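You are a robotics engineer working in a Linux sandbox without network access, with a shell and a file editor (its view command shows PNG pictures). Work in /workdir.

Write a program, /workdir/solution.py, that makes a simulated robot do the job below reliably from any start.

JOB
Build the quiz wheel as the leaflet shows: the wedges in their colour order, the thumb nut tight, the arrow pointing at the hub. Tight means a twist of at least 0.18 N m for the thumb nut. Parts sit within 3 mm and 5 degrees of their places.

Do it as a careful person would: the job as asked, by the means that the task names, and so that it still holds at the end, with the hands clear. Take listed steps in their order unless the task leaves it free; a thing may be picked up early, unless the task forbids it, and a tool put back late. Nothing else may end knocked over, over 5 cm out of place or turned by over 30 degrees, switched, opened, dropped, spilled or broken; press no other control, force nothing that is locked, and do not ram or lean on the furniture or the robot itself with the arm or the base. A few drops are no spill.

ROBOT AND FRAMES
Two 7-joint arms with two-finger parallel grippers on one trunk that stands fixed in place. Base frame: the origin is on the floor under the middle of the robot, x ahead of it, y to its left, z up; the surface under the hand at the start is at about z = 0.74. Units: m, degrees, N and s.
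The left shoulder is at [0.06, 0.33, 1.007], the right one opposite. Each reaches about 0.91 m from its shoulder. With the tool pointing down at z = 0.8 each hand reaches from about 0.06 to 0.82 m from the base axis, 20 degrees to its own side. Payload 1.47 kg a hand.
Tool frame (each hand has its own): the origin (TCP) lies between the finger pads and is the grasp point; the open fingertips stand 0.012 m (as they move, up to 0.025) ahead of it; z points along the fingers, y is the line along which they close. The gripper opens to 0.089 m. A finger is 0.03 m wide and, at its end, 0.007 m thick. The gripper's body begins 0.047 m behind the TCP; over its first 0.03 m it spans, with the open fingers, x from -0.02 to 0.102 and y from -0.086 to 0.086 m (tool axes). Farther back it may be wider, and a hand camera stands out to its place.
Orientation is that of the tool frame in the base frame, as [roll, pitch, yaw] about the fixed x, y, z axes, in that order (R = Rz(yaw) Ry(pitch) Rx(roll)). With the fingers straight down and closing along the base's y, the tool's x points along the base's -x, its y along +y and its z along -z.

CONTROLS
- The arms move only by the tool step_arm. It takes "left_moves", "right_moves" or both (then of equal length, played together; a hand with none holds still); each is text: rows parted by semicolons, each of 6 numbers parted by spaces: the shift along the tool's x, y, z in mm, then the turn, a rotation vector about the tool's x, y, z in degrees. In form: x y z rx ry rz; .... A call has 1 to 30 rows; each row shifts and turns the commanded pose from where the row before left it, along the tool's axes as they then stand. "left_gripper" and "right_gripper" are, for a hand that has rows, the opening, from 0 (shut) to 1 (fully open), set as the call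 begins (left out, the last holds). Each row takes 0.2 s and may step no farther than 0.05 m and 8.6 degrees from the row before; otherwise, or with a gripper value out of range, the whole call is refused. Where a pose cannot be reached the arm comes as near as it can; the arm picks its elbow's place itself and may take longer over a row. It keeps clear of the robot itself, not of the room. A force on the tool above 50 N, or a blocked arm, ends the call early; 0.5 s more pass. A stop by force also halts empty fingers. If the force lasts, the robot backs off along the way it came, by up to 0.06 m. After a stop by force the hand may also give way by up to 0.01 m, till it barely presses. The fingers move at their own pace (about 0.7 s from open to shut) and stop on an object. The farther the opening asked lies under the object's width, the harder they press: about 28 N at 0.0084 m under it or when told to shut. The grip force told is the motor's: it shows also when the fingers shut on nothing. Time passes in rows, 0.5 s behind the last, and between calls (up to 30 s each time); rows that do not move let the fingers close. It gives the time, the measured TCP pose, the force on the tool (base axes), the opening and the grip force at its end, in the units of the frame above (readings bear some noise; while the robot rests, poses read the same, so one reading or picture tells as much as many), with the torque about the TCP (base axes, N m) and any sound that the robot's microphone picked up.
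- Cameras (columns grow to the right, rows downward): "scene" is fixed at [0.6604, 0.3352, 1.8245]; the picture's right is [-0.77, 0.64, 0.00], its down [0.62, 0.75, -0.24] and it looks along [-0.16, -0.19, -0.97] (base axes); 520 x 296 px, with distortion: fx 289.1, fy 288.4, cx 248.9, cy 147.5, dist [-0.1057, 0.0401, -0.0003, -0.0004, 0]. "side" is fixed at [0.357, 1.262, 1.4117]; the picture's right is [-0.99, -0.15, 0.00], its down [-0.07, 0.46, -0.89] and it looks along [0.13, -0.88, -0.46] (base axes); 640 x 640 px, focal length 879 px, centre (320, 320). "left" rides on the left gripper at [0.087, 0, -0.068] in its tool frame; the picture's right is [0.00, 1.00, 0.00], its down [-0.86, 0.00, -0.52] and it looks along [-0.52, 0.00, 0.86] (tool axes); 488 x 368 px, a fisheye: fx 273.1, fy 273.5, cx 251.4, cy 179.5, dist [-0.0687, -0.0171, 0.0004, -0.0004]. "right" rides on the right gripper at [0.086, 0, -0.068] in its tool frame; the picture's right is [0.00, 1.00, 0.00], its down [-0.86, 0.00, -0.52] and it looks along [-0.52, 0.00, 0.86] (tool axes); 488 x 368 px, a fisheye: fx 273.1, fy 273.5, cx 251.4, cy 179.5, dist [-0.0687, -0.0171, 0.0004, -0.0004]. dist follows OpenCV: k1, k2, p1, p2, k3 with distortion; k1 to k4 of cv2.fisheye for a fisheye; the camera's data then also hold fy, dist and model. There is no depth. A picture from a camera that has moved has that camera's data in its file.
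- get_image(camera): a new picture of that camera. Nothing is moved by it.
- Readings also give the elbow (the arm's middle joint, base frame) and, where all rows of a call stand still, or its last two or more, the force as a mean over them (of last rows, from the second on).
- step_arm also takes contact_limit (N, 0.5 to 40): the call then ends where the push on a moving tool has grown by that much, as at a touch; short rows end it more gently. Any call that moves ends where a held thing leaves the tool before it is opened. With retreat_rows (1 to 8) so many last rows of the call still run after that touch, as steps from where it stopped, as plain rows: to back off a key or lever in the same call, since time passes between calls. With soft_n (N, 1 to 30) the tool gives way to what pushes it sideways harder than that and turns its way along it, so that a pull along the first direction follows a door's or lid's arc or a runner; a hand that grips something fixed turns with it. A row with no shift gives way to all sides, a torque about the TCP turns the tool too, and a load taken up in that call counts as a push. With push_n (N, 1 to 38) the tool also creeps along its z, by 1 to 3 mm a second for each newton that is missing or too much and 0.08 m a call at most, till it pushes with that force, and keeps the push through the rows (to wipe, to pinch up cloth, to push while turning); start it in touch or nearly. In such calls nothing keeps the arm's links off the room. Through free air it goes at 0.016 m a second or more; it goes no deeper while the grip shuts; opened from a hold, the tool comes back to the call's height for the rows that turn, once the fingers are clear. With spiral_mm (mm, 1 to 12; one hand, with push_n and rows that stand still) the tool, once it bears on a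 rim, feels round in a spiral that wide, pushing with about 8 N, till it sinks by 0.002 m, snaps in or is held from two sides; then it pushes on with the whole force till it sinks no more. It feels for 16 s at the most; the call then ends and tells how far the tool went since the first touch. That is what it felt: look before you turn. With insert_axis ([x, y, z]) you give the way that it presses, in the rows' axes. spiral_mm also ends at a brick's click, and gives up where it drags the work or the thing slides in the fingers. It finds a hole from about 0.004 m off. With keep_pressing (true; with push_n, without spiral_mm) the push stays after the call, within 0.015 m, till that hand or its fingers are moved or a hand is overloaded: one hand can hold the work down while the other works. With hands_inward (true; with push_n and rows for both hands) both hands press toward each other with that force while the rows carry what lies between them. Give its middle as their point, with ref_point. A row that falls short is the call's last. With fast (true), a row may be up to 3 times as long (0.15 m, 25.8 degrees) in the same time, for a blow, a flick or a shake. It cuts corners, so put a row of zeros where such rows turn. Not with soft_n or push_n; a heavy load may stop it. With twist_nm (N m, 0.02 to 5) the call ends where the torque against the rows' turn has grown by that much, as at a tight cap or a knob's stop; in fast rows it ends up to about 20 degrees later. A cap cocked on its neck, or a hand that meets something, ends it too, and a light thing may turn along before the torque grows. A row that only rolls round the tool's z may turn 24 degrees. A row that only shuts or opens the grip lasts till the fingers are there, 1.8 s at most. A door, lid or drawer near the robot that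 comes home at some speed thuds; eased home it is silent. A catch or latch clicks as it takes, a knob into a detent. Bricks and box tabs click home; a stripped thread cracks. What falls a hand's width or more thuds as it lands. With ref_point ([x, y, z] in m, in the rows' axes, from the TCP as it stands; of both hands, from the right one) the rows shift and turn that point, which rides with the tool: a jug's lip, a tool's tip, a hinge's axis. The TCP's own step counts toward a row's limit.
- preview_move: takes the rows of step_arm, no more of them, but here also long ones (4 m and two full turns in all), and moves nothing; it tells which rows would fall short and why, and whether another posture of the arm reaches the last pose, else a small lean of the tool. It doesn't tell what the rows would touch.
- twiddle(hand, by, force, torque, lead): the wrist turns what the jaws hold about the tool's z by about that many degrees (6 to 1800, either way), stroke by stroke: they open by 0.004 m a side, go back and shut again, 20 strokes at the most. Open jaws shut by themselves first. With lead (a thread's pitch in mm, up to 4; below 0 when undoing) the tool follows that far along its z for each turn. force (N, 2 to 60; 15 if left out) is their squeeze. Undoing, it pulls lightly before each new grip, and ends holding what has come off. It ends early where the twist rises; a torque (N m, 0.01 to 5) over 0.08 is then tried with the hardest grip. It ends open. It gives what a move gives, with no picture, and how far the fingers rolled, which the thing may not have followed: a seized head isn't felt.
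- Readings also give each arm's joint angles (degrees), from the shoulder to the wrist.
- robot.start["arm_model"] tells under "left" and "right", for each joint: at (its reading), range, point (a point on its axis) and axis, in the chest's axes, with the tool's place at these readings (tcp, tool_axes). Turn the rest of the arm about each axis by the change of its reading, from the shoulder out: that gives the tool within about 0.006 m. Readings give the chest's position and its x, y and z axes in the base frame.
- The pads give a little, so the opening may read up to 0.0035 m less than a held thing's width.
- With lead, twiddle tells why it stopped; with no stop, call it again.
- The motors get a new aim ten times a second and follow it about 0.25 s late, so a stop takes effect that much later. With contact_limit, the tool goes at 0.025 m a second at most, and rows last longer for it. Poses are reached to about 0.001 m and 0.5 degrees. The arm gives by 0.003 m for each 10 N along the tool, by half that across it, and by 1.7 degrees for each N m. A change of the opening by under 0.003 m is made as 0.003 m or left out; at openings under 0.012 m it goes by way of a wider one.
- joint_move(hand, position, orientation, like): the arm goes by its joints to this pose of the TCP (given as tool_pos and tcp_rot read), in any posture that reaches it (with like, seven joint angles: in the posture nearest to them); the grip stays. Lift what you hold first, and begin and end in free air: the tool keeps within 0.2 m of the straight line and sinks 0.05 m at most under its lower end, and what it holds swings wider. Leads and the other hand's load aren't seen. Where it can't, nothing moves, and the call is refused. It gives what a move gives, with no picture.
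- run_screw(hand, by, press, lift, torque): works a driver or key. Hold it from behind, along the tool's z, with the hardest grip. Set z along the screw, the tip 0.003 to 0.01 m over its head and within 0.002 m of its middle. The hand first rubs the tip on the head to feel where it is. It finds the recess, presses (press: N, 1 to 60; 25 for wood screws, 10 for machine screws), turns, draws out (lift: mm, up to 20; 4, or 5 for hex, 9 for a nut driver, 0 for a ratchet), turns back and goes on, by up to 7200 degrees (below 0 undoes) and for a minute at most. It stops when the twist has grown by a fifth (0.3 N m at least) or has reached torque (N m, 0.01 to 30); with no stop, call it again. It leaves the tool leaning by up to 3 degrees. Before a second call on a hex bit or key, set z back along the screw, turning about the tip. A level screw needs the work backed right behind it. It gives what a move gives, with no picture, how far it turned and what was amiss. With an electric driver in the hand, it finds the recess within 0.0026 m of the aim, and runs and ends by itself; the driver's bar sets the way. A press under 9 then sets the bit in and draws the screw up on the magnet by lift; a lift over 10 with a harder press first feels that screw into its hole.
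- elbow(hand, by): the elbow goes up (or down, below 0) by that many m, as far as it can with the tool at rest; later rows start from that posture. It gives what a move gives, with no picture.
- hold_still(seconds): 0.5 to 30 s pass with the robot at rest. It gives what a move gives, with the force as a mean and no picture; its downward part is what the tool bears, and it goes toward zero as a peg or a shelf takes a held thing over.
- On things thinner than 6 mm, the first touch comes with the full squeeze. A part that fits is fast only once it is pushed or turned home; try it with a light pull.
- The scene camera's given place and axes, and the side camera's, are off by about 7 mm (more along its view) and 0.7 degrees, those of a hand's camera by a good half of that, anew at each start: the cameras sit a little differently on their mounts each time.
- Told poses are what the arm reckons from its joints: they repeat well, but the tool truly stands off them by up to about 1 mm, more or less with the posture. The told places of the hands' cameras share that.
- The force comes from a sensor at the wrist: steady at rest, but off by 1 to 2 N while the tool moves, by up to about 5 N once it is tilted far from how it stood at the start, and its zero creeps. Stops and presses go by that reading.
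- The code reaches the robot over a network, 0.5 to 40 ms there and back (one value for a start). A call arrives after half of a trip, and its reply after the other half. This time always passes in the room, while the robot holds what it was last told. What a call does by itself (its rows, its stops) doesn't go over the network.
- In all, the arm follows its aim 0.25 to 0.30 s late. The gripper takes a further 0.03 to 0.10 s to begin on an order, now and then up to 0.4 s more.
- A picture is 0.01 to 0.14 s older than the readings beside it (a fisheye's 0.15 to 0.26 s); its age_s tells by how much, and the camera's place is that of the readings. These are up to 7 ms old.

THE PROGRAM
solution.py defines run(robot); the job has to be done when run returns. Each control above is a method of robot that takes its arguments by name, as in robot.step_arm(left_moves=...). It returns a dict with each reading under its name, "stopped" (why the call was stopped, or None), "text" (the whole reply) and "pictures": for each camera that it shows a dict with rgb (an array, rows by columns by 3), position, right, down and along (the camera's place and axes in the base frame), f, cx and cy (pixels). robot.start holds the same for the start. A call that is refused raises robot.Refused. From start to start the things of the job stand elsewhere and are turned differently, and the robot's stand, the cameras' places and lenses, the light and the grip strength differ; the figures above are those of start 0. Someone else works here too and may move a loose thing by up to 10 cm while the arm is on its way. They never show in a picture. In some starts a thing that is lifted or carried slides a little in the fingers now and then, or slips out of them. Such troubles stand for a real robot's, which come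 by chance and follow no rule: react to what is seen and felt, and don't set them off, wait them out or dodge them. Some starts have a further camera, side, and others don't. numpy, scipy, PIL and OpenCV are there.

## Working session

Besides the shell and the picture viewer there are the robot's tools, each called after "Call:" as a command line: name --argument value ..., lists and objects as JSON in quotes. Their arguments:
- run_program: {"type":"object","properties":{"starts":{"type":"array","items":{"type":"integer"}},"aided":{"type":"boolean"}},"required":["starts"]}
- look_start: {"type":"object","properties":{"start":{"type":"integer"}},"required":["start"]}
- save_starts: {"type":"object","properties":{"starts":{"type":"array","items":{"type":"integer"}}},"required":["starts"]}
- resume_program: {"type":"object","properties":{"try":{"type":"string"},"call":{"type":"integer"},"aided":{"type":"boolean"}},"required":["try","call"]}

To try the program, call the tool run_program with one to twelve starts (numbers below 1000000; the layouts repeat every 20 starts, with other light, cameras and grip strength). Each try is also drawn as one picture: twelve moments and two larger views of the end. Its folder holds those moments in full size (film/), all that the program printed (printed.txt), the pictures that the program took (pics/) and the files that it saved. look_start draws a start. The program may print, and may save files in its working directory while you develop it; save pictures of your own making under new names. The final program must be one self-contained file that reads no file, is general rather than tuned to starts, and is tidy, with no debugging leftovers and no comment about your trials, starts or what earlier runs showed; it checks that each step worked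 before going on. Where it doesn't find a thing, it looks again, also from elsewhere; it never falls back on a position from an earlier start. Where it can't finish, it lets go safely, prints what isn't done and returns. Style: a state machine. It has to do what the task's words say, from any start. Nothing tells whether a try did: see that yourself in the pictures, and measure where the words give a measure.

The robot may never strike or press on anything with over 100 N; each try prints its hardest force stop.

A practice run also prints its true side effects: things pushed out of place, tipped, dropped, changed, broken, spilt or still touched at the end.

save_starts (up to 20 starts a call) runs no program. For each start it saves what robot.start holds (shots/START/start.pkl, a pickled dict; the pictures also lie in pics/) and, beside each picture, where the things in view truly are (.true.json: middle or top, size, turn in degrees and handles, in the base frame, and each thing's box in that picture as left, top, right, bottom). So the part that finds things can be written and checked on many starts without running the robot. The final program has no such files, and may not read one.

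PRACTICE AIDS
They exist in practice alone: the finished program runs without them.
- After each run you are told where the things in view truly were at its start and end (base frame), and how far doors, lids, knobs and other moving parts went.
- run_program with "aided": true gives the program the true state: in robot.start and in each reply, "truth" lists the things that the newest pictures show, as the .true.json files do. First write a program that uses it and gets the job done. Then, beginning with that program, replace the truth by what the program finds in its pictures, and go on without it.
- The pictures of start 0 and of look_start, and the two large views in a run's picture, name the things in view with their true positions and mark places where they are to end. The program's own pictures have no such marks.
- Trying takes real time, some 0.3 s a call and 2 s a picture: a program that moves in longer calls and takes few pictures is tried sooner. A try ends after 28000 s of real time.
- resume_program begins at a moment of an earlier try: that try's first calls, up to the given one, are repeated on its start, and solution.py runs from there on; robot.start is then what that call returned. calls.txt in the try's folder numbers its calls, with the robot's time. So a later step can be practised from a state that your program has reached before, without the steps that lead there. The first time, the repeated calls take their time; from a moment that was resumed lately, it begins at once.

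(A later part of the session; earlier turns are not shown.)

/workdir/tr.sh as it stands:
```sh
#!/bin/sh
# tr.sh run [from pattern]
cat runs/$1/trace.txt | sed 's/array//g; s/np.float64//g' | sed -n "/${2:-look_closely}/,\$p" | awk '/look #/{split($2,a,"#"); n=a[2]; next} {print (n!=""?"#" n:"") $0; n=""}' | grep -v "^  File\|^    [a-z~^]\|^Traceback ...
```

```bash
cd /workdir && ./tr.sh 032_start171 "XX" | grep XX | head -70
```

```text
XX open [ 0.04 -0.04  0.03] 33.49999999999999
XX 0 0.02 33.5
XX 1 0.05 33.5
XX 2 0.19 33.3
XX 3 0.18 32.9
XX 4 0.14 32.6
XX 5 0.14 32.4
XX 6 0.11 32.2
XX 7 0.23 32.0
XX 8 0.19 31.7
XX 9 0.16 31.4
XX 10 0.16 30.7
XX 11 0.16 30.6
XX 12 0.16 30.3
XX 13 0.24 30.1
XX 14 0.18 29.9
XX 15 0.18 29.3
XX back 0 0.2 29.1
XX back 1 0.14 29.0
XX back 2 -0.06 29.4
XX back 3 0.0 29.7
XX back 4 -0.06 30.1
XX back 5 -0.05 30.5
XX back 6 -0.02 30.8
XX back 7 -0.06 31.2
XX back 8 -0.12 31.8
XX back 9 -0.07 32.2
XX back 10 -0.11 32.6
XX back 11 -0.11 33.0
XX back 12 -0.04 33.4
XX back 13 -0.07 33.8
XX back 14 -0.03 34.2
XX back 15 0.05 34.6
XX back 16 -0.04 35.0
XX back 17 -0.07 35.4
XX back 18 0.04 35.9
XX back 19 0.02 36.3
XX back 20 0.01 36.4
XX back 21 -0.06 36.8
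XX back 22 -0.04 37.2
XX back 23 0.0 37.7
XX back 24 -0.02 38.3
XX back 25 0.06 38.8
```

```bash
cd /workdir && wc -l src/*.py && cat build.sh dev_hook.py dev_run.py && ls
```

```text
  154 src/a_geom.py
  209 src/b_arm.py
   95 src/c_view.py
  229 src/d_fit.py
   69 src/e_parts.py
  208 src/f_find.py
  135 src/g_plan.py
  121 src/h_bench.py
  456 src/i_skills.py
  266 src/j_job.py
 1942 total
#!/bin/sh
# build.sh [extra dev files]
cat src/[a-z]_*.py "$@" > solution.py && python3 -m py_compile solution.py && wc -l solution.py


import pickle as _pk, time as _time, traceback as _tb
np.set_printoptions(precision=2,suppress=True,linewidth=200)
_VERB=0; _LOG=[]; _TAG=['']; _TXT=[]; _N=[0]
def _say(*a): _TXT.append(' '.join(str(x) for x in a))
def _mm(p): return np.round(np.array(p)*1000,1)
def _ps(p): return '%s yaw %.1f tilt %.1f'%(_mm(p.p),p.yaw,p.tilt) if p is not None else None
def _dev_look(self):
    self.rig.call("hold_still", seconds=0.5)
    r=self.rig.robot.get_image(camera=self.hand); _N[0]+=1
    _LOG.append((_TAG[0],self.hand,r,{k:v for k,v in self.rig.reading.items() if k not in('text','truth')},self.camera.error.copy(),self.camera.gain.copy()))
    v=View(r["pictures"][self.hand], self.camera, self.tool, self.width); v.index=len(_LOG)-1
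    _say('   look #%d'%v.index,self.hand)
    return v
Arm.look=_dev_look
_call=Rig.call
def _dev_call(self,control,**a):
    s=_call(self,control,**a); _N[0]+=1; r=self.reading
    special=s or control not in('step_arm','hold_still') or any(k in a for k in('push_n','twist_nm')) or a.get('contact_limit',6)!=6
    if special:
        h=a.get('hand') or ('left' if 'left_moves' in a else 'right')
        _say('   call',_N[0],control,h,{k:v for k,v in a.items() if not k.endswith('moves') and k not in('insert_axis','like','position','orientation','hand')},'->',s.replace('the force on the tool changed by as much as was asked','touch').split('; the commanded')[0].replace('stopped in ','').replace(' hand)',')'),_mm(r[h+'_tool_pos']),'F',r[h+'_force'],'T',r[h+'_ft_torque'],'w',r[h+'_grip_width'],'t',r['time_s'])
        extra=[l for l in r['text'].split('\n') if l and not l.startswith(('left_','right_','left joints','right joints','chest','time_s','truth','stopped'))]
        if extra and (control=='twiddle' or 'push_n' in a or s): _say('      text:',' / '.join(extra)[:400])
    return s
Rig.call=_dev_call
_fit=fit_shape
_SH0={id(BASE):'base',id(COLLAR):'collar',id(DISC):'disc',id(NUT):'nut',id(DISH):'dish',id(ARROW):'arrow',**{id(v):k for k,v in WEDGES.items()}}
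_FITS=[]
_SH={id(s.prisms):_SH0[id(s)] for s in (BASE,COLLAR,DISC,NUT,DISH,ARROW,*WEDGES.values())}
def _nm(s): return _SH.get(id(s.prisms)) if isinstance(s,Shape) else 'group%d'%len(s.members)
def fit_shape(shape,guess,views,*a,**k):
    f=_fit(shape,guess,views,*a,**k)
    import sys as _s
    who=_s._getframe(1).f_code.co_name
    if not who.startswith(('find_','<','track')):
        d=guess.inverse()@f.pose
        if who=='fit_built': who=_s._getframe(2).f_code.co_name
        if who not in('follow_wheel','review') or f.support<0.75: _say('   fit',who,_nm(shape),'sup %.2f n%d'%(f.support,f.count),'moved',_mm(f.pose.p-guess.p),np.degrees(spin_of(f.pose.R@guess.R.T)).round(1))
        for m,p in shape.members: _FITS.append((who,_SH.get(id(m.prisms)),[v.index for v in views],(guess@p).p,(guess@p).R,(f.pose@p).p,(f.pose@p).R,m.edges))
    return f
_track=track
def track(shape,guesses,view,*a,**k):
    import sys as _s
    f=_track(shape,guesses,view,*a,**k); who=_s._getframe(1).f_code.co_name; guess=guesses[0]
    if who!='follow_wheel' or f.support<0.75: _say('   fit',who,_nm(shape) if who!='measure_held' else _SH[id(shape.members[0][0].prisms)],'sup %.2f n%d'%(f.support,f.count),'moved',_mm(f.pose.p-guess.p),np.degrees(spin_of(f.pose.R@guess.R.T)).round(1))
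    for m,p in shape.members: _FITS.append((who,_SH.get(id(m.prisms)),[view.index],(guess@p).p,(guess@p).R,(f.pose@p).p,(f.pose@p).R,m.edges))
    return f
_follow=Arm.follow
def _dev_follow(self,poses,*a,**k):
    s=_follow(self,poses,*a,**k)
    if s==FELL_SHORT:
        r=self.rig.reading; _say('   SHORT call',_N[0],self.hand,len(poses),'from',_ps(poses[0]),'goal',_ps(poses[-1]),'at',_ps(self.tool),'joints',r[self.hand+'_joint angles'],'F',r[self.hand+'_force'],' / '.join(l for l in r['text'].split('\n') if l and not l.startswith(('left_','right_','left joints','right joints','chest','time_s','truth','stopped')))[:300])
    return s
Arm.follow=_dev_follow
_cal=calibrate
def calibrate(camera,*a):
    r=_cal(camera,*a); _say('   calibrate sup %.2f'%r[1],_mm(camera.error)); return r
def _wrap(cls,name,show=None):
    f=getattr(cls,name)
    def g(self,*a,**k):
        t=_time.process_time(); _TAG[0]=name
        try: r=f(self,*a,**k)
        except Setback as e: _say(' ',name,'SETBACK',e); raise
        if name!='follow_wheel' or self.bench.wheel: _say(' ',name,'call',_N[0],'cpu %.1f'%(_time.process_time()-t),show(self,r,*a) if show else '')
        return r
    setattr(cls,name,g)
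_wrap(Observer,'learn_base',lambda s,r,a:(a.hand,_ps(s.bench.bases[a])))
_wrap(Observer,'overlook',lambda s,r,spot,parts,*a:(_mm(spot).round(),_ps(s.bench.board),{p.name:[_mm(x.p).round() for x in s.bench.loose[p]] for p in parts}))
_wrap(Observer,'look_closely',lambda s,r,p,*a:(p.name,r and _ps(r[1])))
_wrap(Worker,'plan_grip',lambda s,g,a,p,pose,q:(g.kind,'cost %.1f lean %.0f roll %.0f open %.0f'%(g.cost,180-(pose@g.tool).tilt,a.roll(pose@g.tool),g.opening*1000)))
_wrap(Worker,'take',lambda s,r,a,p,pose,g,*x:(p.name,a.width,_mm(s.held[a].pose.p-g.in_hand.p)))
def _hp(s,r,a,v):
    h=s.held[a]; n=h.grip.in_hand; _FITS.append(('held',_SH[id(h.part.shape.prisms)],[v.index],(a.tool@n).p,(a.tool@n).R,(a.tool@h.pose).p,(a.tool@h.pose).R,'all'))
    return _mm(h.pose.p-n.p),np.degrees(spin_of(h.pose.R@n.R.T)).round(1),a.width
_wrap(Worker,'measure_held',_hp)
_wrap(Observer,'follow_wheel',lambda s,r,*a:{k:'%.1f/%.1f'%(wrap(heading(p(0.02*X))-45*(k+1)),wrap(p.yaw-heading(p.p))) for k,p in sorted(s.bench.wheel.items())})
_wrap(Observer,'feel_top',lambda s,r,*a:_mm(r))
_lg=Worker.let_go
def _let_go(self,arm,*a):
    _say('  let_go',self.held[arm].part.name,_ps(self.held_place(arm)),'F',arm.read('force'),'call',_N[0]); _lg(self,arm,*a)
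Worker.let_go=_let_go
_SNAP={}
def _pp(p): return None if p is None else (p.p.tolist(),p.R.tolist())
def _snap(j,state):
    b=j.bench
    _SNAP[_N[0]]=dict(state=state,table=float(b.table),middle=None if b.middle is None else b.middle.tolist(),board=_pp(b.board),bases={a.hand:_pp(p) for a,p in b.bases.items()},loose={k.name:[_pp(p) for p in v] for k,v in b.loose.items()},built=[(k.name,_pp(p)) for k,p in b.built.items()]+[(k,_pp(p)) for k,p in b.wheel.items()],
      arms={a.hand:(a.camera.error.tolist(),a.camera.gain.tolist(),_pp(a.aim),h and (h.part.name,h.part.grips.index(h.grip),_pp(h.pose),_pp(h.origin))) for a,h in j.held.items()},start={k:v for k,v in _START[0].items() if k in('arm_model','chest position','chest axes')},n=_N[0])
_START=[None]
def _restore(robot,s):
    for k,v in s['start'].items(): robot.start[k]=v
    _START[0]=robot.start; j=Job(robot); b=j.bench; P=lambda q:q and Pose(*q); _N[0]=s['n']
    b.table=s['table']; b.middle=np.array(s['middle']); b.board=P(s['board']); b.bases={getattr(j,h):P(p) for h,p in s['bases'].items()}
    b.loose={j.parts[k]:[P(p) for p in v] for k,v in s['loose'].items()}; b.built={j.parts[k]:P(p) for k,p in s['built'] if k in('collar','dish','disc','nut','arrow')}; b.wheel={(k if isinstance(k,int) else i-2):P(p) for i,(k,p) in enumerate(s['built']) if k not in('collar','dish','disc','nut','arrow')}
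    for h,(e,g,aim,held) in s['arms'].items():
        a=getattr(j,h); a.camera.error=np.array(e); a.camera.gain=np.array(g); a.aim=P(aim); a.samples=3
        if held:
            p=j.parts[held[0]]; j.held[a]=Held(p,p.grips[held[1]],P(held[3])); j.held[a].pose=P(held[2])
    return j
def _state(name):
    f=getattr(Job,name.lower())
    def g(self):
        _snap(self,name); _say('STATE',name,'call',_N[0],'t',self.rig.reading['time_s'])
        try: return f(self)
        except Setback as e: _say('SETBACK',name,e); raise
    setattr(Job,name.lower(),g)
for _s in State:
    if _s is not State.DONE: _state(_s.name)
def _dump():
    _pk.dump(_LOG,open('log.pkl','wb')); _pk.dump(_FITS,open('fits.pkl','wb')); _pk.dump(_SNAP,open('snap.pkl','wb')); open('trace.txt','w').write('\n'.join(_TXT)+'\n')


def run(robot):
    _START[0]=robot.start
    try:
        Job(robot).work()
    except Exception as e:
        _say(_tb.format_exc()); print(repr(e))
    finally:
        _dump()
__pycache__
build.sh
data.py
dev_collect.py
dev_hook.py
dev_resume.py
dev_run.py
dev_x.py
e.py
e1.py
ed.py
i_pattern.bak
kin.py
lib.py
mkres.py
o9.txt
off.py
pics
runs
shots
sm.py
snap.py
solution.py
src
src_017
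src_018
src_019
src_024
src_027
start0
t1.py
t10.py
t11.py
t12.py
t13.py
t14.py
t15.py
t16.py
t17.py
t18.py
t19.py
t2.py
t20.py
t21.py
t22.py
t23.py
t24.py
t25.py
t26.py
t27.py
t28.py
t29.py
t3.py
t30.py
t31.py
t32.py
t33.py
t34.py
t35.py
t36.py
t37.py
t38.py
t39.py
t4.py
t40.py
t41.py
t42.py
t43.py
t44.py
t45.py
t46.py
t47.py
t48.py
t5.py
t50.py
t51.py
t52.py
t53.py
t54.py
t55.py
t6.py
t7.py
t8.py
t9.py
tr.sh
v
vf.py
world.pkl
```

```bash
cd /workdir && cat dev_x.py && ./tr.sh 032_start171 | head -30 | cut -c1-260; ls runs/032_start171; cat runs/032_start171/printed.txt | tail -20
```

```text
def _experiment(j):
    part, arm = j.parts["nut"], j.right
    spot, grip = j.bench.bases[arm](NUT_SEAT * Z + .0013*Z), part.grips[0]
    tool = Pose(spot + (0.007 + finger_tip(grip.width)) * Z, hand_axes(arm.bearing(spot)))
    arm.go(arm.aim.shifted(0.006 * Z)); arm.set_opening(grip.opening); arm.settle(tool.shifted(0.016 * Z)); arm.feel(arm.aim.shifted(-0.016 * Z))
    _say('XX open',arm.read('ft_torque'),arm.tool.yaw)
    arm.set_opening(0)
    for k in range(16):
        _say('XX',k,arm.read('ft_torque')[2],round(arm.tool.yaw,2))
        arm.step(['0 0 0 0 0 0.3',STILL,STILL,STILL])
    for k in range(26):
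        _say('XX back',k,arm.read('ft_torque')[2],round(arm.tool.yaw,2))
        arm.step(['0 0 0 0 0 -0.4',STILL,STILL,STILL])
    arm.set_opening(grip.opening)
calls.txt
film
film.png
fits.pkl
log.pkl
printed.txt
snap.pkl
solution.py
trace.txt
```

```bash
cd /workdir && cat src/j_job.py
```

```text
# ---------------------------------------------------------------- the job

class State(enum.Enum):
    SURVEY = "find the base and the parts"
    COLLAR = "put the collar on the axle"
    DISH = "put the dish on the axle"
    WEDGES = "lay the wedges in their colour order"
    DISC = "put the hub disc on"
    NUT = "start the thumb nut on its thread"
    TIGHTEN = "tighten the thumb nut"
    ARROW = "stand the arrow in its socket"
    CHECK = "check the finished wheel"
    DONE = "done"


TRIES = 9                       # for each step
MOST_STEPS = 80                 # tries included
THREAD_PITCH = 1.25             # mm
REGRIP_COST = 12
TIGHT = 0.28                    # N m
NUT_SEAT = SHOULDER_HEIGHT + DISC_HEIGHT
WEDGE_ENTRY = Pose([0.025, 0, 0.0065])      # from its place, out and up onto the dish's rim
ARROW_PLACE = Pose([SOCKET_DISTANCE, 0, -SOCKET_DEPTH], turn(Z, 180))


def on_axle(height):
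    """The places of a round part on the axle, at every turn."""
    return [Pose(height * Z, turn(Z, yaw)) for yaw in range(0, 360, 20)]


class Job(Worker):
    """The leaflet's steps. Each does its work, checks it and gives the next state."""

    def survey(self):
        bench = self.bench
        bench.bases.clear()
        for arm in (self.left, self.right):
            arm.swing_to(self.rest_pose(arm))
        for arm in (self.right, self.left):
            self.rest(self.other(arm))
            self.learn_base(arm)
            if arm is self.right:
                bench.middle = bench.bases[arm](np.r_[BASE_OUTLINE.mean(0), -BASE_HEIGHT])
            self.overlook(self.search_spots(arm.side)[0],
                          [part for part in self.parts.values() if part.is_wedge == (arm is self.left)])
            if bench.board:
                bench.middle[:2] = np.clip(bench.middle[:2], bench.board.p[:2] + [-0.04, 0.26],
                                           bench.board.p[:2] + [0.03, 0.32])
        return State.COLLAR

    def height_on_axle(self, arm, height, force):
        """How far above that height the topmost part on the axle stands, felt on both sides of the axle."""
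        self.look_at_base(arm)
        return self.feel_top(arm, self.bench.bases[arm](height * Z), 0.019, force)

    def mount(self, name, seat, height, rim):
        """Slide a part down the axle, then press on it and feel that it is at its height.
        One that leaves the fingers right over the axle may well have fallen into place."""
        bench, part = self.bench, self.parts[name]
        arm = self.fetch_for(part, on_axle(seat))
        try:
            self.join(arm, on_axle(seat), STUD_HEIGHT, rim)
            self.let_go(arm)
        except Setback:
            if self.held[arm] or flat_distance(arm.tool.p, bench.bases[arm].p) > 0.015:
                raise
        bench.built[part] = Pose(seat * Z)
        bench.fallen.pop(part, None)
        if abs(self.height_on_axle(arm, seat + height, 8)) > 0.003:
            del bench.built[part]
            bench.fallen[part] = bench.bases[arm](-BASE_HEIGHT * Z)
            raise Setback(f"the {name} is not seated")

    def collar(self):
        self.mount("collar", 0, COLLAR_HEIGHT, SHOULDER_HEIGHT)
        return State.DISH

    def dish(self):
        self.mount("dish", COLLAR_HEIGHT, HUB_HEIGHT, SHOULDER_HEIGHT)
        return State.WEDGES

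    def slide_in(self, arm, slot):
        """A wedge slides in on the dish's rim, parting its neighbours, up to the hub. There it goes down."""
        inward = -(self.bench.bases[arm] @ slot).R[:, 0]
        self.hover(arm, slot @ WEDGE_ENTRY, 0.014)
        arm.settle(self.tool_for(arm, slot @ WEDGE_ENTRY, 0.009))
        arm.feel(arm.aim.shifted(-0.009 * Z), step=0.0012)
        arm.feel(arm.aim.shifted((WEDGE_ENTRY.p[0] + 0.003) * inward), step=0.0008)
        arm.feel(arm.aim.shifted(-0.016 * Z), step=0.0012)
        self.check_hold(arm)
        if self.held_place(arm).p[2] > slot.p[2] + 0.0025:
            raise Setback(f"the {self.held[arm].part.name} does not go into the dish")
        arm.go(arm.aim.shifted(0.0025 * Z))     # or the opening fingertips would drag it along
        self.let_go(arm, 0.035)

    def wedges(self):
        """Lay the next wedge and see that it is in its place. If it looks tilted, feel its outer end."""
        bench = self.bench
        number = next((k for k in range(len(WEDGE_ORDER)) if k not in bench.wheel), None)
        if number is None:
            return State.CHECK if self.parts["disc"] in bench.built else State.DISC
        part, slot = self.parts[f"{WEDGE_ORDER[number]} wedge"], bench.slot(number)
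        arm = self.fetch_for(part, [slot @ WEDGE_ENTRY])
        self.slide_in(arm, slot)
        bench.wheel[number] = slot
        views = [arm.look(), self.look_at_base(arm)]
        if number not in bench.wheel:
            raise Setback(f"the {part.name} is not in its place")
        place = bench.wheel.pop(number)
        flat = bench.bases[arm] @ place
        fit = fit_shape(laid_wedge(number), flat, views, [0.002, 0.002, 0.002, 4, 4, 3],
                        (5, 3, 2, 2), bench.assembly(arm))
        tilted = (part.shape.corners(fit.pose) - part.shape.corners(flat))[:, 2].max() > 0.003
        if tilted and self.feel_top(arm, flat([0.03, 0, WEDGE_HEIGHT]), 0, 3, arm.roll(views[0].tool)) > 0.001:
            bench.loose[part].insert(0, fit.pose)
            raise Setback(f"the {part.name} does not lie flat in the dish")
        bench.wheel[number] = place
        return State.WEDGES

    def disc(self):
        self.mount("disc", SHOULDER_HEIGHT, DISC_HEIGHT, STUD_HEIGHT)
        return State.NUT

    def roll_nut(self, arm, degrees, rows, **options):
        """Turn the hand about the axle, the way that tightens."""
        axis = arm.tool.inverse()(self.bench.bases[arm](STUD_HEIGHT * Z))
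        stopped = arm.step([f"0 0 0 0 0 {degrees / rows:.3f}"] * rows,
                           ref_point=(axis * [1, 1, 0]).tolist(), **options)
        arm.resync()
        return stopped

    def nut(self):
        """Set the nut on the stud and turn it under a light push, till a light pull finds it caught."""
        part = self.parts["nut"]
        arm = self.fetch_for(part, on_axle(STUD_HEIGHT))
        place = self.aim_at(arm, on_axle(STUD_HEIGHT), STUD_HEIGHT)
        for shift in (0, 0.0015, -0.0015):
            arm.settle(self.tool_for(arm, place, 0.004) @ Pose(shift * X))
            arm.feel(arm.aim.shifted(-0.01 * Z), force=3, step=0.001)
            arm.press_down(4)
            self.roll_nut(arm, 120, 15, push_n=4)
            self.check_hold(arm)
            arm.go(arm.aim.shifted(0.0012 * Z))
            if arm.feel(arm.aim.shifted(0.005 * Z), force=3.5, step=0.001):
                self.let_go(arm)
                self.bench.built[part] = Pose((STUD_HEIGHT - 0.002) * Z)
                return State.TIGHTEN
        raise Setback("the nut does not catch the thread")

    def tighten(self):
        """Run the nut down, try its twist with the hardest grip, and feel that it is at its height."""
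        part, arm = self.parts["nut"], self.arm_at_base()
        rise = self.height_on_axle(arm, NUT_SEAT + NUT_HEIGHT, 3)
        if rise < -0.004:
            del self.bench.built[part]
            return State.NUT
        spot, grip = self.bench.bases[arm](NUT_SEAT * Z + rise * Z), part.grips[0]
        tool = Pose(spot + (0.007 + finger_tip(grip.width)) * Z, hand_axes(arm.bearing(spot)))
        arm.go(arm.aim.shifted(0.006 * Z))
        arm.set_opening(grip.opening)
        arm.settle(tool.shifted(0.016 * Z))
        arm.feel(arm.aim.shifted(-0.016 * Z))
        for _ in range(3):
            if self.rig.call("twiddle", hand=arm.hand, by=1440, lead=THREAD_PITCH, torque=TIGHT):
                break
        arm.resync()
        arm.set_opening(0)
        tight = "torque" in self.roll_nut(arm, 20, 8, twist_nm=TIGHT - 0.02)
        arm.set_opening(grip.opening)
        arm.go(arm.aim.shifted(0.02 * Z))
        if not tight:
            raise Setback("the nut is not tight yet")
        if self.height_on_axle(arm, NUT_SEAT + NUT_HEIGHT, 3) > 0.003:
            raise Setback("the nut is tight before it is down on the hub disc")
        self.bench.built[part] = Pose(NUT_SEAT * Z)
        return State.ARROW

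    def arrow(self):
        """The arrow goes in held by its head; one that lies is taken by its post and passed."""
        part = self.parts["arrow"]
        heads = {arm: {grip: self.placing(arm, grip, grip.in_hand, [ARROW_PLACE])[1]
                       for grip in part.grips if grip.kind == "head"} for arm in self.held}
        seconds = {self.other(arm): sorted(((grip.cost + cost, grip) for grip, cost in costs.items()),
                                           key=lambda pair: pair[0])[:4] for arm, costs in heads.items()}

        def sequel(arm, grip, in_hand=None):
            if grip.kind == "post":
                return min(self.passing(arm, grip, in_hand or grip.in_hand, seconds[arm])[1], REGRIP_COST)
            return min(heads[arm].get(grip, np.inf), REGRIP_COST)

        arm = self.fetch(part, sequel)
        if sequel(arm, self.held[arm].grip, self.held[arm].pose) == REGRIP_COST:
            self.set_down(arm)
            raise Setback("the arrow had to be moved before it can be gripped well")
        if self.held[arm].grip.kind == "post":
            arm = self.pass_over(arm, seconds[arm])
        self.join(arm, [ARROW_PLACE], 0, 0)
        arm.press_down(15)
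        self.check_hold(arm)
        self.let_go(arm)
        self.bench.built[part] = ARROW_PLACE
        return State.CHECK

    def check(self):
        """Look the finished wheel over, and go back to a step whose part is out of place."""
        part, arm = self.parts["arrow"], self.arm_at_base()
        self.look_at_base(arm)
        if len(self.bench.wheel) < len(WEDGE_ORDER):
            return State.WEDGES
        place = self.bench.bases[arm] @ ARROW_PLACE
        views = self.look_twice(arm, place(HEAD_BOTTOM * Z), NEAR, 50 * arm.side)
        others = [thing for thing in self.bench.assembly(arm) if thing[0] is not ARROW]
        fit = fit_shape(ARROW, place, views, loose(0.003, 4), others=others)
        astray = np.linalg.norm(fit.pose(HEAD_BOTTOM * Z) - place(HEAD_BOTTOM * Z))
        if fit.support < 0.6 or astray > 0.0045 or place.gap(fit.pose)[1] > 6:
            del self.bench.built[part]
            self.bench.loose[part].insert(0, fit.pose)
            return State.ARROW
        return State.DONE

    def recover(self, setbacks):
        """Get the hands up and look at the base afresh. A part that keeps failing is laid down
        for a new grip."""
        for arm in self.held:
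            arm.resync()
            arm.go(self.raised(arm, arm.aim))
        for arm, held in self.held.items():
            if held and setbacks % 3 == 0:
                self.set_down(arm)
        if len(self.bench.bases) == 2:
            arm = self.right if self.held[self.left] else self.left
            self.rest(self.other(arm))
            self.look_at_base(arm)

    def withdraw(self):
        """Lay down what the hands still hold, and take them clear of the work."""
        for arm in self.held:
            try:
                arm.resync()
                if self.held[arm]:
                    self.set_down(arm)
                self.rest(arm)
            except Setback as setback:
                print(f"The {arm.hand} hand could not withdraw: {setback}.")

    def work(self, state=State.SURVEY):
        setbacks = 0
        for _ in range(MOST_STEPS):
            if state is State.DONE or setbacks == TRIES:
                break
            try:
                if setbacks:
                    self.recover(setbacks)
                state, setbacks = getattr(self, state.name.lower())(), 0
            except (Setback, ValueError) as setback:
                setbacks += 1
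                print(f"Setback while trying to {state.value}: {setback}.")
        self.withdraw()
        undone = list(State)[list(State).index(state):-1]
        print("Not done: " + "; ".join(step.value for step in undone) if undone else "The wheel is built.")


def run(robot):
    Job(robot).work()
```

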